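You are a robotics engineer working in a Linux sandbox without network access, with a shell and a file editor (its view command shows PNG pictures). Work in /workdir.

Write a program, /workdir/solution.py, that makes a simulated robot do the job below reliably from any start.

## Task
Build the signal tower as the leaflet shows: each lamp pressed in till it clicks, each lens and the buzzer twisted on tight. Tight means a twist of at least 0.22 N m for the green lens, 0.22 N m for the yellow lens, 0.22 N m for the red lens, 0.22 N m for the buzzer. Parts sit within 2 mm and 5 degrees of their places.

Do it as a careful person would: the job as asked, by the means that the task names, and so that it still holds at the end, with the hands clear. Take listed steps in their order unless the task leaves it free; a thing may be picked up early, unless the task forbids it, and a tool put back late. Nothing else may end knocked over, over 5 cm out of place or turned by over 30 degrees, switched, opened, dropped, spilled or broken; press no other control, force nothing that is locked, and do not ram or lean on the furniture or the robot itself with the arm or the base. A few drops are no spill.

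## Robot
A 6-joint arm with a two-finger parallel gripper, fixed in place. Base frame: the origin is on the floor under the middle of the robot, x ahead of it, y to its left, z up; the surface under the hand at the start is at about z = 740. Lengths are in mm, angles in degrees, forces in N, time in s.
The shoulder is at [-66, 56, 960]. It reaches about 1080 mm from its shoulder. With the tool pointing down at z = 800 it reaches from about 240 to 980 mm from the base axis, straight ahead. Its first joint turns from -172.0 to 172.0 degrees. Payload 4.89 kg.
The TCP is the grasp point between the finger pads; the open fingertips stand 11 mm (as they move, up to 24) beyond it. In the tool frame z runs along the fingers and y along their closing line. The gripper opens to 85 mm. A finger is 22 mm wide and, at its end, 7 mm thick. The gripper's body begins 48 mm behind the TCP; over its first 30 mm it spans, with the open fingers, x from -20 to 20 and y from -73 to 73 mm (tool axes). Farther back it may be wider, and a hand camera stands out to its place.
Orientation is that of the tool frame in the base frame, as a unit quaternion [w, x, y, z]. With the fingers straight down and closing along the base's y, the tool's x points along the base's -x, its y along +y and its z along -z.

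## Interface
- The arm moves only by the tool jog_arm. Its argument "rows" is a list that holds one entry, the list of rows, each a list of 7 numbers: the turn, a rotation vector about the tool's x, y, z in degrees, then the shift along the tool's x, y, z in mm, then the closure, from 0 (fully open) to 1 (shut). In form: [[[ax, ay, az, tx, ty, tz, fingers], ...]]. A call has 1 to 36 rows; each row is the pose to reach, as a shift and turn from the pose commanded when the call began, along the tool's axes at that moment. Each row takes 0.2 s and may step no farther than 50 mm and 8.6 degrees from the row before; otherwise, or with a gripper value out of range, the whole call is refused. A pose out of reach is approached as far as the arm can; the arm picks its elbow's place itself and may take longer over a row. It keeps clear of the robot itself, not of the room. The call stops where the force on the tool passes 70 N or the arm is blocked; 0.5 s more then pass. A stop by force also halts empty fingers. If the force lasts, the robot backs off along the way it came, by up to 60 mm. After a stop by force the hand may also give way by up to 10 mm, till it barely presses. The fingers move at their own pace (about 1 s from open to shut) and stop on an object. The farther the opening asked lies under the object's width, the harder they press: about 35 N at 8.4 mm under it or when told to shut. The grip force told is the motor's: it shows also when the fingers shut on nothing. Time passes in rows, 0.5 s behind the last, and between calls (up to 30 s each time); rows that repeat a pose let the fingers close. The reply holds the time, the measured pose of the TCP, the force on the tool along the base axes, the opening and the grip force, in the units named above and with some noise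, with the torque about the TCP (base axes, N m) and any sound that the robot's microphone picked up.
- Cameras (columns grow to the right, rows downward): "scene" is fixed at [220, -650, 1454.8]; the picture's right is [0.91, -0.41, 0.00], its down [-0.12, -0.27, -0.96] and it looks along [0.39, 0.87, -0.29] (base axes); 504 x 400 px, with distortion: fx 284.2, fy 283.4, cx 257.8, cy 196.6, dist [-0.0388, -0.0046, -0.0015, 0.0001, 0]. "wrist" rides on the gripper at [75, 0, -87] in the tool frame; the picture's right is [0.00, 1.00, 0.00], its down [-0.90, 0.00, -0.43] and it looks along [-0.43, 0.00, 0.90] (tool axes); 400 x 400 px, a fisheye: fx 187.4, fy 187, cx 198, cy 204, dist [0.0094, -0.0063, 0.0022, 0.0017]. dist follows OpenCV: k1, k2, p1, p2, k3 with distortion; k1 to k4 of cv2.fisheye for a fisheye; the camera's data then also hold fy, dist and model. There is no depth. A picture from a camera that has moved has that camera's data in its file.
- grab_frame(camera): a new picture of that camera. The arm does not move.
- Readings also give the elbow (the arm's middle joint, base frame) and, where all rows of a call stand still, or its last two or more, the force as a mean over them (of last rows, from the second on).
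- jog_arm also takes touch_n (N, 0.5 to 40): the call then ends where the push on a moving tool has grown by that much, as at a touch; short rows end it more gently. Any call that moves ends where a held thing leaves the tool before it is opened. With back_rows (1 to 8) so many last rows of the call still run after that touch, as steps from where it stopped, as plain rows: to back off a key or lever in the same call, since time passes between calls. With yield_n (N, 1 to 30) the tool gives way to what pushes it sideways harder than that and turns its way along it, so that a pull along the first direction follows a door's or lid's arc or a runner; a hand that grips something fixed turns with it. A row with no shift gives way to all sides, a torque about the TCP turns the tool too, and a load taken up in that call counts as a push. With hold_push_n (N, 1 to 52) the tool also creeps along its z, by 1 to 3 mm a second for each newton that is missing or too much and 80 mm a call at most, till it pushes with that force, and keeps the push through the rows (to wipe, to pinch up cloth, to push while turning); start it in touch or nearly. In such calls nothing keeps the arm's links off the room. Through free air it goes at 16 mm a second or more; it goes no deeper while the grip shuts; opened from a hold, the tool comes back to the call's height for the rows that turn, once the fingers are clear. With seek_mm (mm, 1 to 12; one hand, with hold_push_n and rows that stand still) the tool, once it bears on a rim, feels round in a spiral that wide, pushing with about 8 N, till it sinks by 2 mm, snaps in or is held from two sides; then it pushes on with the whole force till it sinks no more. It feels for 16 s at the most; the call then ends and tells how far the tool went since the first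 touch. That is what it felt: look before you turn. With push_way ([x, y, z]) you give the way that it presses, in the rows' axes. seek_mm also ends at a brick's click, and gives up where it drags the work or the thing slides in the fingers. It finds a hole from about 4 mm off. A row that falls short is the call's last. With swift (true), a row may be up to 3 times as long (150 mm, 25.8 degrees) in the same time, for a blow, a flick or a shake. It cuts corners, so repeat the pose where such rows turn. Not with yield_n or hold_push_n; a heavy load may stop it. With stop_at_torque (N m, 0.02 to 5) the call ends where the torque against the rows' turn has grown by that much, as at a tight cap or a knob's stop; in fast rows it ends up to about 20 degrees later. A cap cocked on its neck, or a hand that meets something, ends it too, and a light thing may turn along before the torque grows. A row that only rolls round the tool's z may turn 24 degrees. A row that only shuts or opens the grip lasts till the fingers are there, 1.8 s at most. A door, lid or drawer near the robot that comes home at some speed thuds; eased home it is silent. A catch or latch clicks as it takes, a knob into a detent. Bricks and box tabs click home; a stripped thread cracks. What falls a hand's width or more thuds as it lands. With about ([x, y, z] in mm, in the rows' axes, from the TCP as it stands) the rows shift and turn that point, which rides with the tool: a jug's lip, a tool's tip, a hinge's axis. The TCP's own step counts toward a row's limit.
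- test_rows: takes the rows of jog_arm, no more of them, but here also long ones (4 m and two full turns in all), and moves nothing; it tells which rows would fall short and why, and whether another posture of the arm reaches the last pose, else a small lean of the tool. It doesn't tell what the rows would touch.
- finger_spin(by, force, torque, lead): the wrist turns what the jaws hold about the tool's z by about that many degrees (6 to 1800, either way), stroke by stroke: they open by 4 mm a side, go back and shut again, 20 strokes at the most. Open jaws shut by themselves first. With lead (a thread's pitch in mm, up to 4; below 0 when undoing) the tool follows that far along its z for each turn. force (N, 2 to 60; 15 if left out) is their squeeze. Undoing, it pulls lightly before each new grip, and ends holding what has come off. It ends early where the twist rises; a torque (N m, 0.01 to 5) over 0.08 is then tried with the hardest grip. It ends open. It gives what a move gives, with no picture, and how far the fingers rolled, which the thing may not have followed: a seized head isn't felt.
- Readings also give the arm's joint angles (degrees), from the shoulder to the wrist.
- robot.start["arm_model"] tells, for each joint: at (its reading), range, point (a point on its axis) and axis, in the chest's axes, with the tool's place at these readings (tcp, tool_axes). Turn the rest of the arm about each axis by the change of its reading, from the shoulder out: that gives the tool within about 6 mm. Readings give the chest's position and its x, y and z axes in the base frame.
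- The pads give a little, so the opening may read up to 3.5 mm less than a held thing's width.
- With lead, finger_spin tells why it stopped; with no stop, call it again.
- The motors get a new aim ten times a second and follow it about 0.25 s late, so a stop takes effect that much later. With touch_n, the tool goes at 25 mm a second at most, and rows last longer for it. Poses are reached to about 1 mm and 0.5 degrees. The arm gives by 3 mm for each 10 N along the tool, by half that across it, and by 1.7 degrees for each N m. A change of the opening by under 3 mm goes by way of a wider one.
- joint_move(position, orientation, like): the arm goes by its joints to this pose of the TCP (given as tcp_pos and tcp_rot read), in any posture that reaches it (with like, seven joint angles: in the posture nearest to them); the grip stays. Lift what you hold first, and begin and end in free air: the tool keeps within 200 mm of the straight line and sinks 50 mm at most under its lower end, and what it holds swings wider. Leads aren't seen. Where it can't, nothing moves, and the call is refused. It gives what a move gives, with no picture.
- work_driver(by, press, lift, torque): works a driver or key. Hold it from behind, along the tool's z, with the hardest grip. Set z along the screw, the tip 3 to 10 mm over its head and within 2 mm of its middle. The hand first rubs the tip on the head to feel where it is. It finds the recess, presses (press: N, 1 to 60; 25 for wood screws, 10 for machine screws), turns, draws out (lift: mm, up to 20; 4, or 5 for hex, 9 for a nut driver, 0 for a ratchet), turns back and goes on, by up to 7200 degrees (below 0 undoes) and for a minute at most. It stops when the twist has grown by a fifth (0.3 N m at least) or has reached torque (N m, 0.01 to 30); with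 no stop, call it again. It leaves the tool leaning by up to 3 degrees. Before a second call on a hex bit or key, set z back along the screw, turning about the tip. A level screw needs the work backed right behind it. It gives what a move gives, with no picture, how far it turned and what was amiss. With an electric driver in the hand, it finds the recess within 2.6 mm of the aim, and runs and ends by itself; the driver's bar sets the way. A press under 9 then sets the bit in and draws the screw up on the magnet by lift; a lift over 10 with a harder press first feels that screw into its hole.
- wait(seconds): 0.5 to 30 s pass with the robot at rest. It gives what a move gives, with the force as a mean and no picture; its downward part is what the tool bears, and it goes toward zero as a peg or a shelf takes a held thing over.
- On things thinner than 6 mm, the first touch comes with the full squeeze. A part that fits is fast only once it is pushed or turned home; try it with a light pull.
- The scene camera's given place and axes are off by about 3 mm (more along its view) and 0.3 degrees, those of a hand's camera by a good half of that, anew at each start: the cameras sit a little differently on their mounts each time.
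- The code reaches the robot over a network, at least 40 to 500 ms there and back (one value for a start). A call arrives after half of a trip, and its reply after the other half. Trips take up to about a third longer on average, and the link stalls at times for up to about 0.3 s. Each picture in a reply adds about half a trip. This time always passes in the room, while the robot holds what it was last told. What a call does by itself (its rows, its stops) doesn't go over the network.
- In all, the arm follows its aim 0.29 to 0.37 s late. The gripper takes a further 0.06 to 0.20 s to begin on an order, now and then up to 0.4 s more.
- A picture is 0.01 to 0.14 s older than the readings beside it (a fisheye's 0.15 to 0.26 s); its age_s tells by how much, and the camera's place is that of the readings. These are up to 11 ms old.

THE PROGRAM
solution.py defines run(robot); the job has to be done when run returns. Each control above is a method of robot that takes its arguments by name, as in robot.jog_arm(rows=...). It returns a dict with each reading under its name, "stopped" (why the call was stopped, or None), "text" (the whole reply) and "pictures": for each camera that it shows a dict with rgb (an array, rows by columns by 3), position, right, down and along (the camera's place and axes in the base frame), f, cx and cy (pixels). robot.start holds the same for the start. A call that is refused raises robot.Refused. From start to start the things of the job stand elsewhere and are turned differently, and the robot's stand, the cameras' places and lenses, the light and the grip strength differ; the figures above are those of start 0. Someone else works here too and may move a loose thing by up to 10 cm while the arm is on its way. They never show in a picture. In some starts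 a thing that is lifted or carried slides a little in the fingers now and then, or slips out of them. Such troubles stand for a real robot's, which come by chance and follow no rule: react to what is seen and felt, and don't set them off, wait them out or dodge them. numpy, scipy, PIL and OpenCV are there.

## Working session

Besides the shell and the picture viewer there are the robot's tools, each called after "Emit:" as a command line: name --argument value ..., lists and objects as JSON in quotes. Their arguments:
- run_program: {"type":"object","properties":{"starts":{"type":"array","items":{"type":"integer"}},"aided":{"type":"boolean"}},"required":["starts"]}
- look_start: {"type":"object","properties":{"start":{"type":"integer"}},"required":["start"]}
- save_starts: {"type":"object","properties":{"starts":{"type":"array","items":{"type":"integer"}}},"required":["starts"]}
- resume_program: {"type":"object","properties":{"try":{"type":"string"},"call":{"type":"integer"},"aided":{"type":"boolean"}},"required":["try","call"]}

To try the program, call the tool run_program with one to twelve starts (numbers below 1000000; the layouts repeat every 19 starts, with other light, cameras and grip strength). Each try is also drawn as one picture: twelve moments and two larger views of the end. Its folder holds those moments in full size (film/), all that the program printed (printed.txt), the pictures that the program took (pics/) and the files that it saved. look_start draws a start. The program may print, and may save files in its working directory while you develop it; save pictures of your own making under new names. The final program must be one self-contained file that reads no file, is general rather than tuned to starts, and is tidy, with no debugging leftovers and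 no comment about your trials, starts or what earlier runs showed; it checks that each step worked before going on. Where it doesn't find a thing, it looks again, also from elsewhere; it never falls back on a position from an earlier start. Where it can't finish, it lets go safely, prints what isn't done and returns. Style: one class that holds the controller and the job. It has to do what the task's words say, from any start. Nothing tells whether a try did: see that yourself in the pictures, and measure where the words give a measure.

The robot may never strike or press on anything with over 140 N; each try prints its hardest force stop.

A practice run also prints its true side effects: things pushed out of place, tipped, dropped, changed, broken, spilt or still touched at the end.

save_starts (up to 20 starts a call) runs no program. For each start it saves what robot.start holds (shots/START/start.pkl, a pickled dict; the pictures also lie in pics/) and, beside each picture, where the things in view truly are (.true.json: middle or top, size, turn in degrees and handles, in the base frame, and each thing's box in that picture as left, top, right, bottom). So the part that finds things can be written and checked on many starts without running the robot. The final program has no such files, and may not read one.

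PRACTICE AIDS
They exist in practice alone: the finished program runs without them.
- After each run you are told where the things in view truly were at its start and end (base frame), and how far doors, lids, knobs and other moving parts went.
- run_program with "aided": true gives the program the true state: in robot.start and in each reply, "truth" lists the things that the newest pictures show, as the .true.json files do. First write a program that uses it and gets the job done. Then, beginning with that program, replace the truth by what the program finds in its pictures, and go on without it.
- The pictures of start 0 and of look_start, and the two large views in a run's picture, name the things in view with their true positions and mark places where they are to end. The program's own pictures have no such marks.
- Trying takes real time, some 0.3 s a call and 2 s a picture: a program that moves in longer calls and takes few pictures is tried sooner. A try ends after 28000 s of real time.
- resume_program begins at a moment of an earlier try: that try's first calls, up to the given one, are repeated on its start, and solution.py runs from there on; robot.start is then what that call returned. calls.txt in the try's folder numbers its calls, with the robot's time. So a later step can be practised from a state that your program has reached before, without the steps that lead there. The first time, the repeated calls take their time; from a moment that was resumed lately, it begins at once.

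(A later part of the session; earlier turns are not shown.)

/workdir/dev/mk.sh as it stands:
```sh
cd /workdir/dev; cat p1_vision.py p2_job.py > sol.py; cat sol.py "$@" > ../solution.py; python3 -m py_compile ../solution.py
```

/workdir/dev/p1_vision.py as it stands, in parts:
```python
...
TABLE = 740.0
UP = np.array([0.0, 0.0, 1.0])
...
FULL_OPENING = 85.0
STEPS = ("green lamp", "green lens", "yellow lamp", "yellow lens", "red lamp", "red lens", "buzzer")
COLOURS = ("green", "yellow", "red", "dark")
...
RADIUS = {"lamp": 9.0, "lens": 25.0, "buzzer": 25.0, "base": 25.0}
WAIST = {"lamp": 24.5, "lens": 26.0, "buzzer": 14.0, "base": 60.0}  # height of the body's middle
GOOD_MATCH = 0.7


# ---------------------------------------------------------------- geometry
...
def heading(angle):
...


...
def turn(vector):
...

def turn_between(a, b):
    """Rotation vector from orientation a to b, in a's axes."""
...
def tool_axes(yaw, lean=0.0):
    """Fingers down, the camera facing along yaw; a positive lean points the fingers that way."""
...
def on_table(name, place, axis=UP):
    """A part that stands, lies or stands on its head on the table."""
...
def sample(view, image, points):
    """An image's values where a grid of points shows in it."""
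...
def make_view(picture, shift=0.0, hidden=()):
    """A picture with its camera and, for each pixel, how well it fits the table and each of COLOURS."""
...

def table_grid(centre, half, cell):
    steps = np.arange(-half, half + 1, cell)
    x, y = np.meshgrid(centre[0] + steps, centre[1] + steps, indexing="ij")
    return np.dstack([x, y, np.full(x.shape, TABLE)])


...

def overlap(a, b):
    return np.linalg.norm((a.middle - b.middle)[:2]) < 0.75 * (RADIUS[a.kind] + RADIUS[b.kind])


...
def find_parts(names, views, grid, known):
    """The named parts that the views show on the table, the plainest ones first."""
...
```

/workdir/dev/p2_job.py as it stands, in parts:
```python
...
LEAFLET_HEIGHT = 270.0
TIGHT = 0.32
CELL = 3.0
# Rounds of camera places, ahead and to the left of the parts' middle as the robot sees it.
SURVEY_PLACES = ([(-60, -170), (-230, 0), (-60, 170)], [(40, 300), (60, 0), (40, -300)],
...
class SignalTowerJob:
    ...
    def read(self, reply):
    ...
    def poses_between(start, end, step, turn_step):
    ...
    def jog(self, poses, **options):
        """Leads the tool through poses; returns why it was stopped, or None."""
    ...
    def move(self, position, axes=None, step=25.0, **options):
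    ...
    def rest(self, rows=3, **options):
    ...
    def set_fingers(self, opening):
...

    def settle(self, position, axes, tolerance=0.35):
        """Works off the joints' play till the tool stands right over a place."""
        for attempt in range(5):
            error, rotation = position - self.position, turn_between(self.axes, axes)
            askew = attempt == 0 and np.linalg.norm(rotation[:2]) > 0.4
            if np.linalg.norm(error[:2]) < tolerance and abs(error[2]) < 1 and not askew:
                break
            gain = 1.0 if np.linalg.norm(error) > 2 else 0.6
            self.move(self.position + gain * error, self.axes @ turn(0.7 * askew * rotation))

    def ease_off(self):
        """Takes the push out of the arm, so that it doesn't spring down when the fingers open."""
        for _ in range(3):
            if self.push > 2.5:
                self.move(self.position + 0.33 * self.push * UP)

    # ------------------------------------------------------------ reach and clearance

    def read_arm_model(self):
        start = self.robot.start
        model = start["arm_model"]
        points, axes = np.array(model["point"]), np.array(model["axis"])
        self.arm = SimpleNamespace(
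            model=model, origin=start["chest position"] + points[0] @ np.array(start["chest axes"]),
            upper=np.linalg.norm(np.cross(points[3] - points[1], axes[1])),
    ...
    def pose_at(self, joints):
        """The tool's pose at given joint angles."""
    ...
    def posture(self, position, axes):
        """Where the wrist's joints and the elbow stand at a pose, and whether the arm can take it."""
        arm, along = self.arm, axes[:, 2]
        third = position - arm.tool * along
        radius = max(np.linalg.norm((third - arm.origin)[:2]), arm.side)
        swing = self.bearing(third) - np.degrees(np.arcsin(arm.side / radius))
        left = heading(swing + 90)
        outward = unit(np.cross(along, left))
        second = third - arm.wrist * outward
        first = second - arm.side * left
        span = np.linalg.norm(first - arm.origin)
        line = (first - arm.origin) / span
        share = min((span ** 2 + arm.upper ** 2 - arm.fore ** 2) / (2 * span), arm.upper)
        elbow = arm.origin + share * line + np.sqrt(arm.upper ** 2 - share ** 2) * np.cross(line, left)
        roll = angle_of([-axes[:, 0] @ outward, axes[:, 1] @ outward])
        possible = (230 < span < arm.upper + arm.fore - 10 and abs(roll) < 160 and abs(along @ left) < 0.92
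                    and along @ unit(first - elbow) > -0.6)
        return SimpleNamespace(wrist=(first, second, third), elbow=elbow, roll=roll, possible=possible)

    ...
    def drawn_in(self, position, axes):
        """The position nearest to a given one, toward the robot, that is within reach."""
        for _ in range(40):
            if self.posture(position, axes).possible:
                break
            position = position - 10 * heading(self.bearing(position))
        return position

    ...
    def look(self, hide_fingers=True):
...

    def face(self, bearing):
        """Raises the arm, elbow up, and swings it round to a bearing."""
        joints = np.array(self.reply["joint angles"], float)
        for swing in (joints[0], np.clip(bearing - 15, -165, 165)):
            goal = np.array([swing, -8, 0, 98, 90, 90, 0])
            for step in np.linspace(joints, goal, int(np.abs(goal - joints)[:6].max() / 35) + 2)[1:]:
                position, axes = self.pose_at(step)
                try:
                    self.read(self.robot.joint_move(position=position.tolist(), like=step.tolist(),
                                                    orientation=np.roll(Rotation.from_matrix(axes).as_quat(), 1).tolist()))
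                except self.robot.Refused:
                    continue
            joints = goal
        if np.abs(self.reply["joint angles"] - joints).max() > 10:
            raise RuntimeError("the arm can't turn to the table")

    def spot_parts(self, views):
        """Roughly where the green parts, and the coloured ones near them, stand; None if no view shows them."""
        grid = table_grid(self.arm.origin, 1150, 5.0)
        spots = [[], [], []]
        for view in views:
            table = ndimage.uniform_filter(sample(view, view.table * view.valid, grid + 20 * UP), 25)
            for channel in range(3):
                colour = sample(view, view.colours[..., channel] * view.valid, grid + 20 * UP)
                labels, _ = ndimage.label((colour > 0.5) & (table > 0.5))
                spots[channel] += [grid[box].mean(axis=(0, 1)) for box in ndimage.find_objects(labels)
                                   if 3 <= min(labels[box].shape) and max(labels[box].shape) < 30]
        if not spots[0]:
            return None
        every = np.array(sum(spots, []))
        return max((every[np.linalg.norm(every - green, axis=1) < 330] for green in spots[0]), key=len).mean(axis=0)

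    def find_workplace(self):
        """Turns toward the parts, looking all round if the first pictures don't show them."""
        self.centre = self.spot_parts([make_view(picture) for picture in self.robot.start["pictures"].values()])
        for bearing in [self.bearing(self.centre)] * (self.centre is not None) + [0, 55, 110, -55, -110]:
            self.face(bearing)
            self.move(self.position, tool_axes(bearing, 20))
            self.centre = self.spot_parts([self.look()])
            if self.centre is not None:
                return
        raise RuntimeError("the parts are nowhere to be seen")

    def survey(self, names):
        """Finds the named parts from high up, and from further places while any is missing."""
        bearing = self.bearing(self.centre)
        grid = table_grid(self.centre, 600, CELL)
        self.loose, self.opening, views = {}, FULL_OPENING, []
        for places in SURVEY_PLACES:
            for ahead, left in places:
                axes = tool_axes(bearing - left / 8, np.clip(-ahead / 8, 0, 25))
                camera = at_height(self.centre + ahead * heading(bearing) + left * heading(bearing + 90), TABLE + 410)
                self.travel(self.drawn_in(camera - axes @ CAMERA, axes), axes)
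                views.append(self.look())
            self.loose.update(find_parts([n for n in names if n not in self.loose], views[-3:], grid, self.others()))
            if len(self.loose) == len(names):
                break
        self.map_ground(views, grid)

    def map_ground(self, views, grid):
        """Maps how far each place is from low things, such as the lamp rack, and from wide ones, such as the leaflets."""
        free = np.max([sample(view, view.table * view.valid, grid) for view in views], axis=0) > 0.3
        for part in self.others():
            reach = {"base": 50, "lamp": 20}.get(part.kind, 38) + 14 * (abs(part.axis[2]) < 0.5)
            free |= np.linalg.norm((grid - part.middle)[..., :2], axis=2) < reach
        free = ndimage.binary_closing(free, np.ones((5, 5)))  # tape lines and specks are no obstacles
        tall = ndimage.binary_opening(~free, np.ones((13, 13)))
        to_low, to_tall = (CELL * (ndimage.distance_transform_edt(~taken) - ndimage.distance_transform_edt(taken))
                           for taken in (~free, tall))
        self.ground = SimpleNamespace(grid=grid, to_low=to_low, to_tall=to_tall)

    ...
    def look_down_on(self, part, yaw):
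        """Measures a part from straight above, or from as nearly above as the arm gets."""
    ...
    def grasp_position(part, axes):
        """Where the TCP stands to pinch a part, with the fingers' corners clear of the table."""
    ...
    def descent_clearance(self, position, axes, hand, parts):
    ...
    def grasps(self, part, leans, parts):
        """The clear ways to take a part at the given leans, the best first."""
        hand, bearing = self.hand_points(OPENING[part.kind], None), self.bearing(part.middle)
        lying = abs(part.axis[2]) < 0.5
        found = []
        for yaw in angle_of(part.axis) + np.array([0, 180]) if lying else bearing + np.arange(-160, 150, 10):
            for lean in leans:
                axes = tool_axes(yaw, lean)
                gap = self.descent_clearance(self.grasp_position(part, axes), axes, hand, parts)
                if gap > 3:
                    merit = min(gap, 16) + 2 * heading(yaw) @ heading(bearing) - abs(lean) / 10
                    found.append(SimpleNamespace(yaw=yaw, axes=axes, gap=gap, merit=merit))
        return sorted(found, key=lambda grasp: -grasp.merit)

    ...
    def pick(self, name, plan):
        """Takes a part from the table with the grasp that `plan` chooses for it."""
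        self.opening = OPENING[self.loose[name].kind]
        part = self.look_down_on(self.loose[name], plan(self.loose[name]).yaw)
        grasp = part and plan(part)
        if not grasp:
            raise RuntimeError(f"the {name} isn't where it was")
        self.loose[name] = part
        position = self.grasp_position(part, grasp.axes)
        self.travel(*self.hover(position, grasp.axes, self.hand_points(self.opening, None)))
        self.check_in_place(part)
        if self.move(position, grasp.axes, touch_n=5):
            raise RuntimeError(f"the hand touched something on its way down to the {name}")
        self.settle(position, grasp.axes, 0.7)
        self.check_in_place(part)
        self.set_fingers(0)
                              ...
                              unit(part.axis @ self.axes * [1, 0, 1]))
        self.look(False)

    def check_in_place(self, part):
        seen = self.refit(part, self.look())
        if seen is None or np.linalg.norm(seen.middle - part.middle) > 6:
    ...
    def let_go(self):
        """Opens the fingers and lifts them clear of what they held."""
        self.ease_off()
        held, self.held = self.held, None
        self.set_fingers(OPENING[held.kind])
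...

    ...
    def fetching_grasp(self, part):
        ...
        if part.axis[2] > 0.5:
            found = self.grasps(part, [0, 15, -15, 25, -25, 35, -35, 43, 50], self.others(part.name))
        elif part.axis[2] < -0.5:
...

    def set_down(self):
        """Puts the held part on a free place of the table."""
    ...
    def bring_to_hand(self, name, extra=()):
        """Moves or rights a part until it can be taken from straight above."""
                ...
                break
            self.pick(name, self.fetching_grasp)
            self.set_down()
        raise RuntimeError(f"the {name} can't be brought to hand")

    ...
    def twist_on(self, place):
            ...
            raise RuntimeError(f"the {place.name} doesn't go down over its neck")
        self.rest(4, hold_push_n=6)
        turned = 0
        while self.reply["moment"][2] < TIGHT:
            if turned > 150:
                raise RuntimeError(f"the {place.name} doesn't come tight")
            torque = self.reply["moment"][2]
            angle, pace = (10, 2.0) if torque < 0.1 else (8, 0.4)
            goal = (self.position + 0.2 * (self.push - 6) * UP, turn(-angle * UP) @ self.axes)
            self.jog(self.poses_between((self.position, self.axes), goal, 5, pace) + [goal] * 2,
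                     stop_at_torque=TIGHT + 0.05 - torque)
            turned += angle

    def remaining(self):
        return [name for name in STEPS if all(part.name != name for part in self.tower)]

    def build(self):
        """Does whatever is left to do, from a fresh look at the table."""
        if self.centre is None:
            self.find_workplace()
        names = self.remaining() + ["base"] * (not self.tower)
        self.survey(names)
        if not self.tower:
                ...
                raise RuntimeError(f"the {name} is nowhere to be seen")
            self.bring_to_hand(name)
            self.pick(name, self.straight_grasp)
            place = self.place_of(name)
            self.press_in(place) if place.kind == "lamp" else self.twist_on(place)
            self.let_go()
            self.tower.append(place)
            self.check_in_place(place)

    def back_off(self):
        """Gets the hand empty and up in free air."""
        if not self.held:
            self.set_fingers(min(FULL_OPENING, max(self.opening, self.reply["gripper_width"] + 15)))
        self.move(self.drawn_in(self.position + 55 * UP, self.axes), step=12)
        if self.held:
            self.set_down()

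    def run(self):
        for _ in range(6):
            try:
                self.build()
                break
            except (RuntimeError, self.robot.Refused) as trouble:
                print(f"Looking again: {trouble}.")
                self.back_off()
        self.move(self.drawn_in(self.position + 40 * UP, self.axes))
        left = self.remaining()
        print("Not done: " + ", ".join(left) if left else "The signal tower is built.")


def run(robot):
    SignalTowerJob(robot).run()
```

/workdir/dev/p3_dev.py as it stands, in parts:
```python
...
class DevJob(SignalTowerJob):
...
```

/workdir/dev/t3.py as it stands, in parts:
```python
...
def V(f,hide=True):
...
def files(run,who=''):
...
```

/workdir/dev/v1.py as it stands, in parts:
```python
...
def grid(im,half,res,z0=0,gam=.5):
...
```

```bash
cd /workdir/dev; cp p1_vision.py p1_old.py; cp p2_job.py p2_old.py; python3 - <<'E'
import re
def sub(s,a,b,n=1):
    assert s.count(a)>=1,(a,s.count(a)); 
    assert n!=1 or s.count(a)==1,(a,s.count(a))
    return s.replace(a,b)
def cut(s,a,b,new):
    i=s.index(a); j=s.index(b,i); return s[:i]+new+s[j:]
s=open('p1_vision.py').read()
s=cut(s,'def table_grid','def overlap','''def table_grid(centre, half, cell=CELL):
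    steps = np.arange(-half, half + 1, cell)
    x, y = np.meshgrid(centre[0] + steps, centre[1] + steps, indexing="ij")
    return np.dstack([x, y, np.full(x.shape, TABLE)])


def bare_table(views, grid):
    """The cells in which any view shows the table top."""
    return np.max([sample(view, view.table * view.valid, grid) for view in views], axis=0) > 0.3


def wide_patches(mask, radius):
    """The parts of a mask into which a disc fits."""
    core = CELL * ndimage.distance_transform_edt(mask) > radius
    return core.any() & (CELL * ndimage.distance_transform_edt(~core) <= radius + CELL)


def solid_places(views, grid, height, channels, radius):
    """Middles of the patches, at a height over the open table, that show the given colours in every view."""
    points = grid + height * UP
    agreed, count = ~wide_patches(~bare_table(views, grid), 55), 0
    for view in views:
        valid = sample(view, view.valid, points) > 0.5
        colour = sample(view, view.colours[..., channels].sum(axis=2), points)
        markings = cv2.morphologyEx(colour, cv2.MORPH_CLOSE, np.ones((7, 7))) * (1 - sample(view, view.table, points))
        agreed &= ~valid | (np.maximum(colour, markings) > 0.3)
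        count = count + valid
    agreed = ndimage.binary_fill_holes(agreed & (count >= min(2, len(views))))
    depth = ndimage.gaussian_filter(CELL * ndimage.distance_transform_edt(agreed), 0.7)
    peaks = (depth >= radius) & (depth == ndimage.maximum_filter(depth, 7))
    labels, number = ndimage.label(peaks, np.ones((3, 3)))
    return [grid[labels == label].mean(axis=0) for label in range(1, number + 1)]


def guesses(name, views, grid, fallen):
    """Poses in which a part might be."""
    kind = name.split()[-1]
    channels = [COLOURS.index(name.split()[0])] if " " in name else []
    channels += [] if kind == "lamp" else [COLOURS.index("dark")]
    height = {"lamp": 10 if fallen else 24, "lens": 25, "buzzer": 14, "base": 60}[kind]
    axes = [-UP] + [heading(angle) for angle in range(0, 360, 30)] if fallen else [UP]
    places = solid_places(views, grid, height, channels, 0.35 * RADIUS[kind])
    return [on_table(name, place, axis) for place in places for axis in axes]


''')
s=sub(s,'GOOD_MATCH = 0.7\n','GOOD_MATCH = 0.7\nCELL = 3.0  # of the maps of the table\n')
open('p1_vision.py','w').write(s)

s=open('p2_job.py').read()
s=sub(s,'TIGHT = 0.32\nCELL = 3.0\n','TIGHT = 0.34\nTWIST_TRAVEL = 45.0\n')
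s=cut(s,'    def settle','    # ------------------------------------------------------------ reach','''    def settle(self, position, axes):
        """Works off the joints' play till the tool stands right over a place."""
        for attempt in range(4):
            error, rotation = position - self.position, turn_between(self.axes, axes)
            askew = attempt == 0 and np.linalg.norm(rotation[:2]) > 0.6
            if np.linalg.norm(error[:2]) < 0.7 and abs(error[2]) < 1.5 and not askew:
                break
            gain = 1.0 if np.linalg.norm(error) > 2 else 0.6
            self.move(self.position + gain * error, self.axes @ turn(0.7 * askew * rotation))

''')
s=sub(s,'        self.ease_off()\n','')
s=sub(s,'arm.upper + arm.fore - 10 and','arm.upper + arm.fore - 4 and')
s=sub(s,'roll=roll, possible=possible)','roll=roll, possible=possible,\n                               slack=arm.upper + arm.fore - span)')
s=sub(s,'''            if self.posture(position, axes).possible:
                break
            position = position - 10 * heading''','''            if self.posture(position, axes).slack > 4:
                break
            position = position - 10 * heading''')
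s=cut(s,'    def face','    def spot_parts','''    def take_posture(self, joints):
        """Moves the joints to given angles; tells whether there was a way."""
        position, axes = self.pose_at(joints)
        orientation = np.roll(Rotation.from_matrix(axes).as_quat(), 1)
        try:
            self.read(self.robot.joint_move(position=position.tolist(), orientation=orientation.tolist(),
                                            like=[float(angle) for angle in joints]))
        except self.robot.Refused:
            return False
        return True

    def face(self, bearing):
        """Raises the arm, elbow up, and swings it round to a bearing."""
        joints = self.reply["joint angles"]
        if joints[1] < -40:  # an arm that leans back gets over the mast only when stretched
            for shoulder, wrist, roll in ((-70, 0, joints[6]), (0, 60, joints[6] / 2)):
                any(self.take_posture([joints[0], shoulder, 0, elbow, wrist, 90, roll]) for elbow in (60, 50, 70, 40, 25))
        for swing in (joints[0], np.clip(bearing - 15, -165, 165)):
            joints, goal = self.reply["joint angles"], np.array([swing, -8, 0, 98, 90, 90, 0])
            for step in np.linspace(joints, goal, int(np.abs(goal - joints)[:6].max() / 40) + 2)[1:]:
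                self.take_posture(step)
        if np.abs(goal - self.reply["joint angles"]).max() > 10:
            raise RuntimeError("the arm can't turn to the table")

''')
s=cut(s,'    def find_workplace','    def survey','''    def find_workplace(self):
        """Turns toward the parts, looking all round if the first pictures don't show them."""
        centre = self.spot_parts([make_view(picture) for picture in self.robot.start["pictures"].values()])
        for bearing in ([] if centre is None else [self.bearing(centre)]) + [0, 55, 110, -55, -110]:
            self.face(bearing)
            self.move(self.position, tool_axes(bearing, 20))
            self.centre = self.spot_parts([self.look()])
            if self.centre is not None:
                return
        raise RuntimeError("the parts are nowhere to be seen")

''')
s=sub(s,'table_grid(self.centre, 600, CELL)','table_grid(self.centre, 600)')
s=sub(s,'free = np.max([sample(view, view.table * view.valid, grid) for view in views], axis=0) > 0.3','free = bare_table(views, grid)')
s=sub(s,'tall = ndimage.binary_opening(~free, np.ones((13, 13)))\n        to_low','to_low')
s=sub(s,'for taken in (~free, tall))','for taken in (~free, wide_patches(~free, 21)))')
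s=sub(s,'''        part = self.look_down_on(self.loose[name], plan(self.loose[name]).yaw)
        grasp = part and plan(part)
        if not grasp:
            raise RuntimeError(f"the {name} isn't where it was")
        self.loose[name] = part
''','''        part = self.look_down_on(self.loose[name], plan(self.loose[name]).yaw)
        if part is None:
            raise RuntimeError(f"the {name} isn't where it was")
        self.loose[name] = part
        grasp = plan(part)
        if grasp is None:
            return False
''')
s=sub(s,'''        self.look(False)

    def check_in_place''','''        self.look(False)
        return True

    def check_in_place''')
s=sub(s,'''            self.pick(name, self.fetching_grasp)
            self.set_down()
''','''            if self.pick(name, self.fetching_grasp):
                self.set_down()
''')
s=sub(s,'''            self.bring_to_hand(name)
            self.pick(name, self.straight_grasp)
''','''            self.bring_to_hand(name)
            if not self.pick(name, self.straight_grasp):
                self.bring_to_hand(name)
                if not self.pick(name, self.straight_grasp):
                    raise RuntimeError(f"there is no way to grasp the {name}")
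''')
s=sub(s,'[0, 15, -15, 25, -25, 35, -35, 43, 50]','[0, 15, -15, 25, -25, 35, -35, 43, 50, 55]')
s=sub(s,'''                gap = self.descent_clearance(self.grasp_position(part, axes), axes, hand, parts)
                if gap > 3:
                    merit = min(gap, 16) + 2 * heading(yaw) @ heading(bearing) - abs(lean) / 10
''','''                position = self.grasp_position(part, axes)
                gap, slack = self.descent_clearance(position, axes, hand, parts), self.posture(position, axes).slack
                if gap > 3 and (slack > 10 or lean):
                    merit = min(gap, 16) + min(slack, 15) + 2 * heading(yaw) @ heading(bearing) - abs(lean) / 10
''')
s=cut(s,'        self.rest(4, hold_push_n=6)\n','    def remaining','''        self.rest(4, hold_push_n=6)
        if not self.twist():
            raise RuntimeError(f"the {place.name} doesn't come tight")

    def twist(self):
        """Twists clockwise under a light push, gently near the stop; tells whether the stop bore the torque."""
        start, torques = self.axes, []
        for _ in range(50):
            turned = turn_between(start, self.axes)[2]
            torques.append(self.reply["moment"][2])
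            if turned > TWIST_TRAVEL + 35:
                break
            # Weak fingers slip on the part before they reach the full margin.
            if torques[-1] > TIGHT or (turned > TWIST_TRAVEL + 10 and np.mean(torques[-3:]) > 0.8 * TIGHT):
                return True
            angle = np.clip(TWIST_TRAVEL - 3 - turned, 0.6, 14) if turned < TWIST_TRAVEL + 5 else 2.0
            goal = (self.position + 0.15 * (self.push - 6) * UP, turn(-angle * UP) @ self.axes)
            self.jog(self.poses_between((self.position, self.axes), goal, 5, 3) + [goal] * 2)
        return False

''')
s=cut(s,'    def back_off','def run(robot)','''    def back_off(self):
        """Gets the hand empty and up in free air, without pulling on a part that sits fast."""
        if self.held and self.move(self.position + 12 * UP, step=2, touch_n=10):
            self.let_go()
        elif not self.held:
            self.set_fingers(min(FULL_OPENING, max(self.opening, self.reply["gripper_width"] + 15)))
        self.move(self.drawn_in(self.position + 50 * UP, self.axes), step=12)
        if self.held:
            self.set_down()

    def run(self):
        for attempt in range(7):
            try:
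                if attempt and self.centre is not None:
                    self.back_off()
                self.build()
                break
            except (RuntimeError, self.robot.Refused) as trouble:
                print(f"Trouble: {trouble}.")
        self.move(self.drawn_in(self.position + 40 * UP, self.axes))
        left = self.remaining()
        print("Not done: " + ", ".join(left) if left else "The signal tower is built.")


''')
open('p2_job.py','w').write(s)
E
sh mk.sh p3_dev.py; cat > t4.py <<'E'
from t3 import *
import time,os
bad=0
for run in sys.argv[1:]:
    run=os.path.basename(run.rstrip('/'))
    fs=files(run,'survey')[:3]
    if len(fs)<3: continue
    vs=[V(f) for f in fs]; T={}
    for v in vs: T.update(v.truth)
    c=np.mean([T[n]['centre'] for n in STEPS if n in T],axis=0)
    t=time.time(); f=find_parts(STEPS+('base',),vs,table_grid(c,600),[])
    print(run,'%.1fs'%(time.time()-t),*[('%.2f/%s'%(f[n].match,'%.0f'%np.linalg.norm((f[n].middle-T[n]['centre'])[:2]) if n in T else '')+('' if f[n].axis[2]>.5 else 'FALLEN') if n in f else 'MISSING') for n in STEPS+('base',)])
E
python3 t4.py 010_start1 010_start2
```

```text
010_start1 3.7s 0.94/5 0.91/4 0.82/5 0.90/4 0.94/4 0.93/5 0.97/4 0.96/
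010_start2 3.4s 0.90/1 0.93/3 0.84/1 0.90/3 0.94/2 0.91/1 0.96/2 0.98/
```

Emit:
run_program --starts '[2,15,1,0]' --aided true

```text
start 2: the program crashed; ended at 57 s after 23 calls; force stops 0; side effects: none; picture: runs/015_start2/film.png
truly, at the start (base frame, mm): green lamp middle [454.0, 428.0, 758.0], turned 39.0 degrees; green lens middle [627.0, 289.0, 769.0], turned 161.0 degrees; yellow lamp middle [603.0, 211.0, 758.0], turned -106.0 degrees; yellow lens middle [630.0, 474.0, 769.0], turned 76.0 degrees; red lamp middle [630.0, 645.0, 758.0], turned -157.0 degrees; red lens middle [507.0, 352.0, 769.0], turned 179.0 degrees; buzzer middle [517.0, 435.0, 754.0], turned 6.0 degrees; dirty element middle [558.0, -55.0, 754.0], turned 90.0 degrees; baffle nut middle [618.0, -175.0, 831.0], turned -90.0 degrees; filter bowl middle [618.0, -175.0, 826.0], turned -90.0 degrees; signal tower leaflet middle [811.0, 457.0, 873.0], turned -95.0 degrees
truly, at the end (base frame, mm): green lamp middle [454.0, 428.0, 758.0], turned 39.0 degrees; green lens middle [627.0, 289.0, 769.0], turned 161.0 degrees; yellow lamp middle [603.0, 211.0, 758.0], turned -106.0 degrees; yellow lens middle [630.0, 474.0, 769.0], turned 76.0 degrees; red lamp middle [630.0, 645.0, 758.0], turned -157.0 degrees; red lens middle [507.0, 352.0, 769.0], turned 179.0 degrees; buzzer middle [517.0, 435.0, 754.0], turned 6.0 degrees; signal tower leaflet middle [811.0, 457.0, 873.0], turned -95.0 degrees
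Traceback (most recent call last):
  File "solution.py", line 1020, in run
    t=time.process_time(); DevJob(robot).run(); print('cpu %.0f'%(time.process_time()-t))
                           ~~~~~~~~~~~~~~~~~^^
  File "solution.py", line 954, in run
    self.build()
    ~~~~~~~~~~^^
  File "solution.py", line 929, in build
    if not self.pick(name, self.straight_grasp):
           ~~~~~~~~~^^^^^^^^^^^^^^^^^^^^^^^^^^^
  File "solution.py", line 757, in pick
    self.settle(position, grasp.axes, 0.7)
    ~~~~~~~~~~~^^^^^^^^^^^^^^^^^^^^^^^^^^^
TypeError: SignalTowerJob.settle() takes 3 positional arguments but 4 were given

start 15: the program crashed; ended at 71 s after 29 calls; force stops 0; side effects: none; picture: runs/015_start15/film.png
truly, at the start (base frame, mm): green lamp middle [225.0, -560.0, 758.0], turned -38.0 degrees; green lens middle [315.0, -508.0, 769.0], turned 74.0 degrees; yellow lamp middle [218.0, -788.0, 758.0], turned -2.0 degrees; yellow lens middle [143.0, -555.0, 769.0], turned -7.0 degrees; red lamp middle [523.0, -636.0, 758.0], turned -168.0 degrees; red lens middle [360.0, -728.0, 769.0], turned 144.0 degrees; buzzer middle [140.0, -700.0, 754.0], turned -47.0 degrees; dirty element middle [-205.0, -608.0, 754.0], turned 0.0 degrees
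truly, at the end (base frame, mm): green lamp middle [225.0, -560.0, 758.0], turned -38.0 degrees; green lens middle [315.0, -508.0, 769.0], turned 74.0 degrees; yellow lens middle [143.0, -555.0, 769.0], turned -7.0 degrees; red lamp middle [523.0, -636.0, 758.0], turned -168.0 degrees; buzzer middle [140.0, -700.0, 754.0], turned -47.0 degrees; signal tower leaflet middle [235.0, -937.0, 873.0], turned 180.0 degrees; dirty element middle [-205.0, -608.0, 754.0], turned 0.0 degrees
Traceback (most recent call last):
  File "solution.py", line 1020, in run
    t=time.process_time(); DevJob(robot).run(); print('cpu %.0f'%(time.process_time()-t))
                           ~~~~~~~~~~~~~~~~~^^
  File "solution.py", line 954, in run
    self.build()
    ~~~~~~~~~~^^
  File "solution.py", line 929, in build
    if not self.pick(name, self.straight_grasp):
           ~~~~~~~~~^^^^^^^^^^^^^^^^^^^^^^^^^^^
  File "solution.py", line 757, in pick
    self.settle(position, grasp.axes, 0.7)
    ~~~~~~~~~~~^^^^^^^^^^^^^^^^^^^^^^^^^^^
TypeError: SignalTowerJob.settle() takes 3 positional arguments but 4 were given

start 1: the program crashed; ended at 58 s after 23 calls; force stops 0; side effects: none; picture: runs/015_start1/film.png
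truly, at the start (base frame, mm): green lamp middle [431.0, 742.0, 758.0], turned -123.0 degrees; green lens middle [680.0, 449.0, 769.0], turned 108.0 degrees; yellow lamp middle [794.0, 631.0, 758.0], turned -102.0 degrees; yellow lens middle [688.0, 801.0, 769.0], turned 95.0 degrees; red lamp middle [480.0, 534.0, 758.0], turned -30.0 degrees; red lens middle [768.0, 513.0, 769.0], turned 49.0 degrees; buzzer middle [587.0, 504.0, 754.0], turned 98.0 degrees
truly, at the end (base frame, mm): green lamp middle [431.0, 742.0, 758.0], turned -123.0 degrees; green lens middle [680.0, 449.0, 769.0], turned 108.0 degrees; yellow lamp middle [794.0, 631.0, 758.0], turned -102.0 degrees; yellow lens middle [688.0, 801.0, 769.0], turned 95.0 degrees; red lamp middle [480.0, 534.0, 758.0], turned -30.0 degrees; red lens middle [768.0, 513.0, 769.0], turned 49.0 degrees; buzzer middle [587.0, 504.0, 754.0], turned 98.0 degrees; signal tower leaflet middle [937.0, 535.0, 873.0], turned -90.0 degrees
Traceback (most recent call last):
  File "solution.py", line 1020, in run
    t=time.process_time(); DevJob(robot).run(); print('cpu %.0f'%(time.process_time()-t))
                           ~~~~~~~~~~~~~~~~~^^
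  File "solution.py", line 954, in run
    self.build()
    ~~~~~~~~~~^^
  File "solution.py", line 924, in build
    self.bring_to_hand(name, [self.place_of(n) for n in STEPS[:STEPS.index(name)]])
    ~~~~~~~~~~~~~~~~~~^^^^^^^^^^^^^^^^^^^^^^^^^^^^^^^^^^^^^^^^^^^^^^^^^^^^^^^^^^^^^
  File "solution.py", line 851, in bring_to_hand
    if self.pick(name, self.fetching_grasp):
       ~~~~~~~~~^^^^^^^^^^^^^^^^^^^^^^^^^^^
  File "solution.py", line 757, in pick
    self.settle(position, grasp.axes, 0.7)
    ~~~~~~~~~~~^^^^^^^^^^^^^^^^^^^^^^^^^^^
TypeError: SignalTowerJob.settle() takes 3 positional arguments but 4 were given

start 0: the program crashed; ended at 51 s after 23 calls; force stops 0; side effects: none; picture: runs/015_start0/film.png
truly, at the start (base frame, mm): green lamp middle [470.0, 698.0, 758.0], turned 17.0 degrees; green lens middle [316.0, 723.0, 769.0], turned -56.0 degrees; yellow lamp middle [223.0, 730.0, 758.0], turned 48.0 degrees; yellow lens middle [466.0, 578.0, 769.0], turned 26.0 degrees; red lamp middle [62.0, 589.0, 758.0], turned 120.0 degrees; red lens middle [295.0, 532.0, 769.0], turned 154.0 degrees; buzzer middle [459.0, 450.0, 754.0], turned -50.0 degrees
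truly, at the end (base frame, mm): green lamp middle [470.0, 698.0, 758.0], turned 17.0 degrees; green lens middle [316.0, 723.0, 769.0], turned -56.0 degrees; yellow lamp middle [223.0, 730.0, 758.0], turned 48.0 degrees; yellow lens middle [466.0, 578.0, 769.0], turned 26.0 degrees; red lamp middle [62.0, 589.0, 758.0], turned 120.0 degrees; red lens middle [295.0, 532.0, 769.0], turned 154.0 degrees; buzzer middle [459.0, 450.0, 754.0], turned -50.0 degrees; signal tower leaflet middle [297.0, 883.0, 873.0], turned -3.0 degrees; dirty element middle [805.0, 608.0, 754.0], turned 180.0 degrees
Traceback (most recent call last):
  File "solution.py", line 1020, in run
    t=time.process_time(); DevJob(robot).run(); print('cpu %.0f'%(time.process_time()-t))
                           ~~~~~~~~~~~~~~~~~^^
  File "solution.py", line 954, in run
    self.build()
    ~~~~~~~~~~^^
  File "solution.py", line 929, in build
    if not self.pick(name, self.straight_grasp):
           ~~~~~~~~~^^^^^^^^^^^^^^^^^^^^^^^^^^^
  File "solution.py", line 757, in pick
    self.settle(position, grasp.axes, 0.7)
    ~~~~~~~~~~~^^^^^^^^^^^^^^^^^^^^^^^^^^^
TypeError: SignalTowerJob.settle() takes 3 positional arguments but 4 were given
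```

```bash
cd /workdir/dev; sed -i 's/self.settle(position, grasp.axes, 0.7)/self.settle(position, grasp.axes)/' p2_job.py; python3 - <<'E'
s=open('p3_dev.py').read()
i=s.index('def run(robot)')
s=s[:i]+'''def run(robot):
    import traceback
    t=time.process_time()
    try: DevJob(robot).run()
    except Exception as e:
        f=traceback.extract_tb(e.__traceback__)[-1]; print('CRASH',repr(e)[:200],f.name,f.line); open('tb.txt','w').write(traceback.format_exc())
    print('cpu %.0f'%(time.process_time()-t))
'''
open('p3_dev.py','w').write(s)
E
sh mk.sh p3_dev.py; python3 -m pyflakes ../solution.py 2>&1 | head; python3 -m pylint --version 2>&1 | head -1
```

```text
python3.13: No module named pyflakes
python3.13: No module named pylint
```

Emit:
run_program --starts '[2]' --aided true

```text
start 2: the program ran to its end; ended at 386 s after 199 calls; force stops 0; side effects: none; picture: runs/016_start2/film.png
truly, at the start (base frame, mm): green lamp middle [454.0, 428.0, 758.0], turned 39.0 degrees; green lens middle [627.0, 289.0, 769.0], turned 161.0 degrees; yellow lamp middle [603.0, 211.0, 758.0], turned -106.0 degrees; yellow lens middle [630.0, 474.0, 769.0], turned 76.0 degrees; red lamp middle [630.0, 645.0, 758.0], turned -157.0 degrees; red lens middle [507.0, 352.0, 769.0], turned 179.0 degrees; buzzer middle [517.0, 435.0, 754.0], turned 6.0 degrees; dirty element middle [558.0, -55.0, 754.0], turned 90.0 degrees; baffle nut middle [618.0, -175.0, 831.0], turned -90.0 degrees; filter bowl middle [618.0, -175.0, 826.0], turned -90.0 degrees; signal tower leaflet middle [811.0, 457.0, 873.0], turned -95.0 degrees
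truly, at the end (base frame, mm): green lens middle [628.0, 385.0, 844.0], turned 123.0 degrees; yellow lens middle [628.0, 385.0, 892.0], turned 36.0 degrees; red lens middle [628.0, 385.0, 941.0], turned 135.0 degrees; buzzer middle [628.0, 385.0, 974.0], turned -29.0 degrees; signal tower leaflet middle [811.0, 457.0, 873.0], turned -95.0 degrees
The signal tower is built.
cpu 11
```

View /workdir/runs/016_start2/film.png

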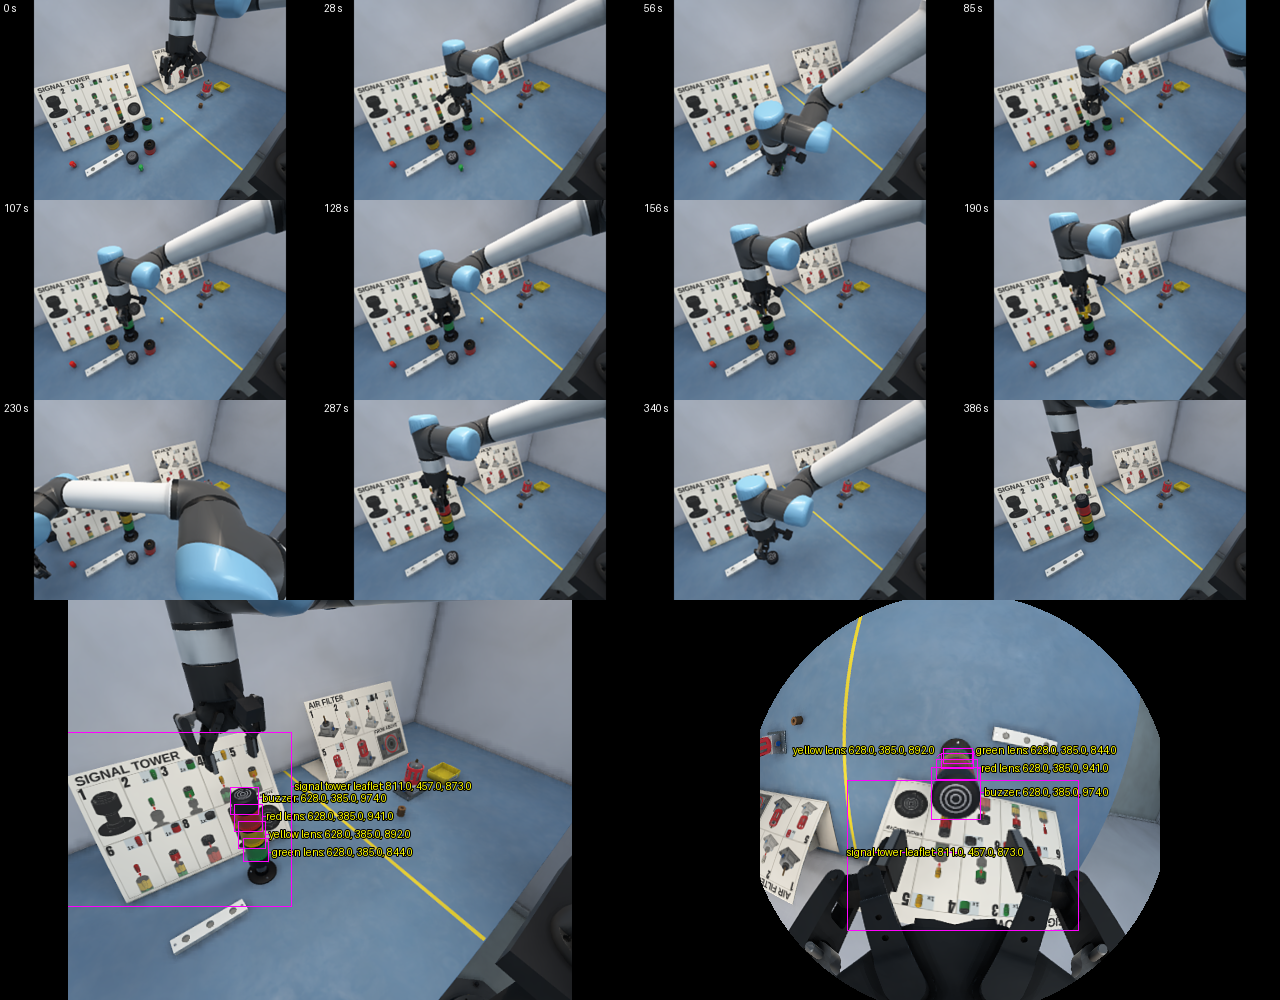

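```bash
cd /workdir; grep -E "twist|press_in|let_go" runs/016_start2/log.txt | grep -v settle | sed -E "s/'stopped': .stopped in row ([0-9]+): (.{22})[^}]*/\1 \2/" | cut -c1-150
```

```text
31 t70 travel<press_in [627.1, 386.6, 889.2] y34.3 l0.2 F [0.0, -0.2, 0.1] M 0.0 w 18.3 43.9 
32 PIC press_in HELD green lamp true-est [-0.3  0.4  0.3] tilt 0 est 0.3
35 t76 press_in [627.8, 384.9, 857.6] y34.3 l0.1 F [0.0, 0.0, -0.3] M 0.0 w 18.3 43.9 {11 the force on the tool }
36 t78 set_fingers<let_go [627.8, 384.8, 857.6] y34.3 l0.1 F [0.1, -0.1, 0.0] M -0.03 w 36.2 0.0 
37 t80 let_go [628.0, 385.6, 902.3] y34.3 l0.1 F [-0.1, -0.2, -0.0] M 0.02 w 36.2 0.1 
48 t101 travel<twist_on [628.5, 387.0, 913.4] y54.1 l0.4 F [-0.0, 0.1, -0.6] M -0.01 w 50.1 42.2 
49 PIC twist_on HELD green lens true-est [-0.1  0.5 -0.4] tilt 0 est 0.2
50 t104 twist_on [628.4, 386.6, 872.4] y54.1 l0.4 F [0.1, -0.1, -0.4] M -0.02 w 50.1 42.2 
53 t110 twist_on [628.0, 385.3, 859.7] y54.1 l0.3 F [-0.5, 0.4, 0.2] M 0.0 w 50.1 42.6 {10 the force on the tool }
54 t112 twist_on [628.0, 385.3, 859.7] y54.1 l0.3 F [0.8, -1.8, 4.6] M -0.03 w 50.1 42.4 
55 t114 twist<twist_on [628.0, 385.3, 859.5] y40.2 l0.3 F [-1.1, -1.1, 6.5] M 0.03 w 50.1 42.5 
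56 t116 twist<twist_on [628.0, 385.2, 859.4] y26.3 l0.3 F [1.1, -2.6, 6.0] M 0.13 w 50.1 42.9 
57 t118 twist<twist_on [628.1, 385.2, 859.2] y12.6 l0.4 F [0.6, -2.4, 5.9] M 0.2 w 50.1 42.8 
58 t120 twist<twist_on [628.1, 385.2, 859.2] y11.9 l0.3 F [1.1, -2.3, 5.7] M 0.21 w 50.1 42.6 
59 t122 twist<twist_on [628.1, 385.2, 859.2] y11.2 l0.3 F [0.7, -2.4, 5.8] M 0.18 w 50.1 43.0 
60 t123 twist<twist_on [628.1, 385.2, 859.2] y11.0 l0.3 F [-1.4, -5.2, 6.1] M 0.18 w 50.1 42.7 
61 t125 twist<twist_on [628.1, 385.2, 859.2] y10.3 l0.3 F [-1.9, -5.0, 6.2] M 0.22 w 50.1 42.5 
62 t126 twist<twist_on [628.1, 385.2, 859.2] y9.6 l0.4 F [-1.4, -5.3, 6.5] M 0.18 w 50.1 42.8 
63 t128 twist<twist_on [628.1, 385.2, 859.2] y8.9 l0.3 F [-1.6, -5.5, 6.0] M 0.23 w 50.1 42.3 
64 t129 twist<twist_on [628.1, 385.2, 859.2] y8.6 l0.4 F [0.9, -3.0, 5.8] M 0.48 w 50.1 42.4 
65 t132 set_fingers<let_go [628.1, 385.2, 859.2] y8.6 l0.4 F [0.0, 0.0, -0.1] M 0.01 w 68.0 0.1 
66 t134 let_go [627.0, 385.5, 901.1] y8.1 l0.4 F [-0.3, -0.1, -0.1] M 0.01 w 68.0 0.0 
78 t156 travel<press_in [626.5, 387.5, 933.1] y34.4 l0.4 F [0.2, 0.6, -0.1] M 0.0 w 17.8 43.5 
79 PIC press_in HELD yellow lamp true-est [-0.9  0.3 -0.2] tilt 1 est 0.4
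81 t161 press_in [627.7, 385.3, 905.3] y34.4 l0.2 F [-1.2, -0.1, -0.6] M 0.02 w 17.8 43.7 {12 the force on the tool }
82 t163 set_fingers<let_go [628.5, 384.7, 905.0] y34.4 l0.2 F [-0.2, -0.1, -0.2] M -0.02 w 36.6 0.0 
83 t165 let_go [627.7, 385.3, 950.0] y34.4 l0.2 F [-0.5, 0.2, 0.2] M -0.02 w 36.6 0.2 
96 t190 travel<twist_on [625.0, 384.9, 961.8] y54.1 l0.5 F [-0.2, -0.4, -0.4] M -0.02 w 49.9 43.1 
97 PIC twist_on HELD yellow lens true-est [-0.  -0.1 -0.4] tilt 1 est 0.5
98 t193 twist_on [628.8, 384.9, 919.6] y54.1 l0.1 F [-0.4, 0.1, -0.5] M -0.01 w 49.9 43.1 
101 t199 twist_on [628.2, 385.1, 907.0] y54.1 l0.1 F [0.1, 0.3, 0.3] M -0.02 w 49.9 43.1 {10 the force on the tool }
102 t201 twist_on [628.3, 385.2, 907.0] y54.1 l0.1 F [-3.1, -2.6, 5.4] M 0.0 w 49.9 42.4 
103 t203 twist<twist_on [628.2, 385.3, 906.8] y40.1 l0.1 F [-3.2, -3.5, 6.6] M 0.04 w 49.9 42.8 
104 t205 twist<twist_on [628.3, 385.2, 906.7] y26.2 l0.2 F [-3.2, -3.4, 4.3] M 0.09 w 49.9 43.0 
105 t208 twist<twist_on [628.3, 385.2, 906.5] y12.6 l0.1 F [-3.0, -3.4, 4.8] M 0.23 w 49.9 42.9 
106 t209 twist<twist_on [628.4, 385.1, 906.5] y11.9 l0.0 F [-3.5, -3.5, 6.7] M 0.23 w 49.9 43.4 
107 t211 twist<twist_on [628.3, 385.2, 906.5] y11.3 l0.0 F [-3.4, -3.8, 6.9] M 0.2 w 49.9 43.4 
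108 t212 twist<twist_on [628.4, 385.1, 906.5] y10.6 l0.0 F [-3.4, -3.4, 4.2] M 0.18 w 49.9 43.5 
109 t214 twist<twist_on [628.3, 385.2, 906.5] y9.9 l0.0 F [-3.5, -3.7, 6.8] M 0.18 w 49.9 43.0 
110 t215 twist<twist_on [628.4, 385.1, 906.5] y9.6 l0.0 F [-5.4, -2.5, 4.9] M 0.21 w 49.7 43.1 
111 t217 twist<twist_on [628.3, 385.1, 906.5] y8.9 l0.1 F [-3.1, -3.3, 4.4] M 0.19 w 49.7 43.3 
112 t218 twist<twist_on [628.3, 385.1, 906.7] y8.6 l0.2 F [-3.2, -3.8, 6.5] M 0.41 w 49.7 43.0 
113 t220 set_fingers<let_go [628.3, 385.0, 906.7] y8.7 l0.3 F [0.1, -0.2, -0.1] M 0.02 w 67.7 0.1 
114 t223 let_go [629.6, 386.5, 948.1] y8.1 l0.4 F [-0.3, -0.1, 0.2] M -0.02 w 67.7 0.1 
125 t248 travel<press_in [629.2, 385.3, 982.6] y34.3 l0.2 F [-0.1, -0.3, 0.2] M -0.07 w 17.6 44.1 
126 PIC press_in HELD red lamp true-est [-0.6  0.6 -0.3] tilt 0 est 0.2
128 t253 press_in [628.1, 385.3, 952.9] y34.3 l0.2 F [-0.3, -0.8, 0.3] M -0.01 w 17.6 43.8 {13 the force on the tool }
129 t255 set_fingers<let_go [628.1, 385.3, 952.9] y34.3 l0.2 F [0.0, -0.4, -0.1] M -0.02 w 36.6 0.1 
130 t257 let_go [628.6, 384.7, 998.2] y34.3 l0.2 F [-0.2, -0.0, 0.1] M 0.06 w 36.6 0.1 
140 t280 travel<twist_on [627.1, 385.5, 1009.0] y53.7 l0.3 F [-0.0, 0.1, -0.8] M 0.0 w 49.6 42.4 
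141 PIC twist_on HELD red lens true-est [ 0.3  0.4 -0.1] tilt 0 est 0.2
142 t283 twist_on [626.4, 385.0, 968.5] y54.3 l0.1 F [0.3, 0.1, -0.6] M -0.02 w 49.6 42.6 
144 t287 twist_on [628.2, 384.9, 956.0] y54.3 l0.1 F [-2.3, -0.8, -1.5] M -0.03 w 49.6 42.3 {9 the force on the tool }
145 t289 twist_on [628.4, 384.5, 955.2] y54.3 l0.2 F [-4.1, -0.7, 3.9] M -0.02 w 49.6 42.1 
146 t291 twist<twist_on [628.3, 384.6, 955.2] y40.2 l0.3 F [-2.6, -0.3, 5.8] M 0.02 w 49.6 43.0 
147 t294 twist<twist_on [627.8, 384.6, 954.9] y26.3 l0.2 F [-5.0, 0.6, 7.8] M 0.03 w 49.6 42.8 
148 t296 twist<twist_on [627.8, 384.7, 954.8] y12.5 l0.3 F [-4.7, 1.1, 6.1] M 0.09 w 49.6 42.5 
149 t298 twist<twist_on [627.8, 384.8, 954.8] y12.2 l0.2 F [-6.2, -0.9, 6.3] M 0.11 w 49.6 42.3 
150 t299 twist<twist_on [627.8, 384.8, 954.7] y11.3 l0.2 F [-5.3, -0.4, 6.0] M 0.15 w 49.6 42.0 
151 t301 twist<twist_on [627.8, 384.7, 954.7] y10.9 l0.2 F [-4.7, 0.7, 5.8] M 0.12 w 49.6 42.9 
152 t302 twist<twist_on [627.8, 384.7, 954.7] y10.1 l0.3 F [-4.0, 1.0, 3.9] M 0.17 w 49.6 42.8 
153 t304 twist<twist_on [627.8, 384.7, 954.7] y9.8 l0.3 F [-4.2, 1.0, 5.8] M 0.14 w 49.6 42.2 
154 t305 twist<twist_on [627.8, 384.8, 954.7] y8.9 l0.2 F [-5.9, -0.8, 6.2] M 0.14 w 49.6 42.3 
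155 t307 twist<twist_on [627.8, 384.8, 954.7] y8.6 l0.2 F [-5.6, -0.2, 6.0] M 0.17 w 49.6 42.7 
156 t308 twist<twist_on [627.8, 384.9, 954.7] y7.8 l0.2 F [-6.0, -1.1, 6.3] M 0.16 w 49.6 42.6 
157 t310 twist<twist_on [627.8, 384.8, 954.7] y7.2 l0.2 F [-5.4, -0.2, 6.2] M 0.07 w 49.6 42.7 
158 t311 twist<twist_on [627.8, 384.8, 954.7] y6.4 l0.3 F [-4.6, 0.5, 5.8] M 0.15 w 49.6 43.1 
159 t313 twist<twist_on [627.8, 384.7, 954.7] y6.2 l0.3 F [-4.2, 1.1, 6.1] M 0.15 w 49.6 42.4 
160 t314 twist<twist_on [627.8, 384.7, 954.7] y5.5 l0.3 F [-4.4, 0.7, 6.0] M 0.16 w 49.6 42.4 
161 t316 twist<twist_on [627.8, 385.0, 954.7] y4.8 l0.2 F [-4.2, -2.0, 6.0] M 0.18 w 49.6 42.8 
162 t317 twist<twist_on [627.8, 385.0, 954.7] y4.4 l0.3 F [-4.2, -1.5, 6.1] M 0.15 w 49.6 42.5 
163 t319 twist<twist_on [627.8, 384.8, 954.7] y3.7 l0.2 F [-6.0, -1.2, 6.5] M 0.16 w 49.6 43.3 
164 t320 twist<twist_on [627.8, 384.9, 954.7] y1.9 l0.2 F [-6.1, -1.2, 6.0] M 0.18 w 49.6 42.5 
165 t322 twist<twist_on [627.8, 384.9, 954.7] y-0.3 l0.2 F [-6.0, -1.2, 6.1] M 0.17 w 49.6 42.5 
166 t323 twist<twist_on [627.8, 384.8, 954.6] y-2.2 l0.3 F [-4.5, 0.6, 6.0] M 0.2 w 49.6 42.5 
167 t325 twist<twist_on [627.8, 384.8, 954.6] y-4.5 l0.3 F [-4.1, 1.0, 6.0] M 0.19 w 49.6 42.7 
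168 t326 twist<twist_on [627.7, 384.9, 954.6] y-5.7 l0.3 F [-4.3, 0.8, 6.1] M 0.4 w 49.6 43.1 
169 t329 set_fingers<let_go [627.7, 384.9, 954.6] y-5.6 l0.3 F [-0.2, -0.1, 0.2] M -0.03 w 68.5 0.1 
170 t331 let_go [628.1, 384.2, 997.4] y-6.7 l0.3 F [-0.3, -0.1, 0.3] M 0.0 w 68.5 0.1 
180 t353 travel<twist_on [628.1, 385.6, 1014.8] y53.9 l0.2 F [-0.3, 0.4, -0.6] M 0.03 w 49.6 42.0 
181 PIC twist_on HELD buzzer true-est [-0.  -0.2  0. ] tilt 0 est 0.2
182 t355 twist_on [626.9, 386.5, 1000.6] y54.4 l0.3 F [-0.0, 0.1, -0.8] M 0.04 w 49.6 42.5 
184 t359 twist_on [628.6, 385.6, 988.3] y54.4 l0.3 F [-0.4, 0.0, 0.7] M -0.02 w 49.6 42.8 {9 the force on the tool }
185 t361 twist_on [628.6, 385.6, 988.2] y54.5 l0.3 F [-0.8, -0.5, 5.0] M -0.01 w 49.6 42.2 
186 t364 twist<twist_on [628.6, 385.9, 988.1] y40.5 l0.0 F [-1.0, -2.6, 6.5] M 0.03 w 49.6 41.6 
187 t366 twist<twist_on [628.8, 385.2, 987.9] y26.8 l0.3 F [-0.2, -0.1, 6.4] M 0.14 w 49.6 42.0 
188 t368 twist<twist_on [628.6, 385.2, 987.8] y13.0 l0.3 F [-0.4, -0.4, 6.6] M 0.21 w 49.6 42.5 
189 t370 twist<twist_on [629.0, 385.3, 987.8] y12.3 l0.2 F [-1.4, -1.8, 6.3] M 0.2 w 49.6 42.0 
190 t371 twist<twist_on [628.9, 385.5, 987.8] y11.7 l0.1 F [-2.6, -2.2, 6.4] M 0.2 w 49.6 42.5 
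191 t373 twist<twist_on [628.9, 385.5, 987.8] y11.0 l0.2 F [-2.9, -3.0, 6.3] M 0.25 w 49.6 42.9 
192 t374 twist<twist_on [628.8, 385.3, 987.8] y10.4 l0.3 F [-0.9, -1.2, 6.7] M 0.19 w 49.6 42.3 
193 t376 twist<twist_on [628.9, 385.4, 987.9] y9.6 l0.3 F [-2.1, -2.8, 4.9] M 0.16 w 49.6 42.2 
194 t377 twist<twist_on [628.8, 385.5, 987.8] y9.4 l0.2 F [-1.9, -3.1, 6.5] M 0.18 w 49.6 42.3 
195 t379 twist<twist_on [628.7, 385.3, 987.9] y9.1 l0.3 F [-0.3, -1.3, 6.8] M 0.43 w 49.6 41.9 
196 t381 set_fingers<let_go [628.7, 385.2, 987.9] y9.2 l0.5 F [0.1, -0.0, 0.1] M -0.02 w 68.8 0.0 
197 t383 let_go [628.2, 385.8, 1031.6] y8.1 l0.6 F [-0.1, -0.3, 0.3] M -0.03 w 68.8 0.2 
```

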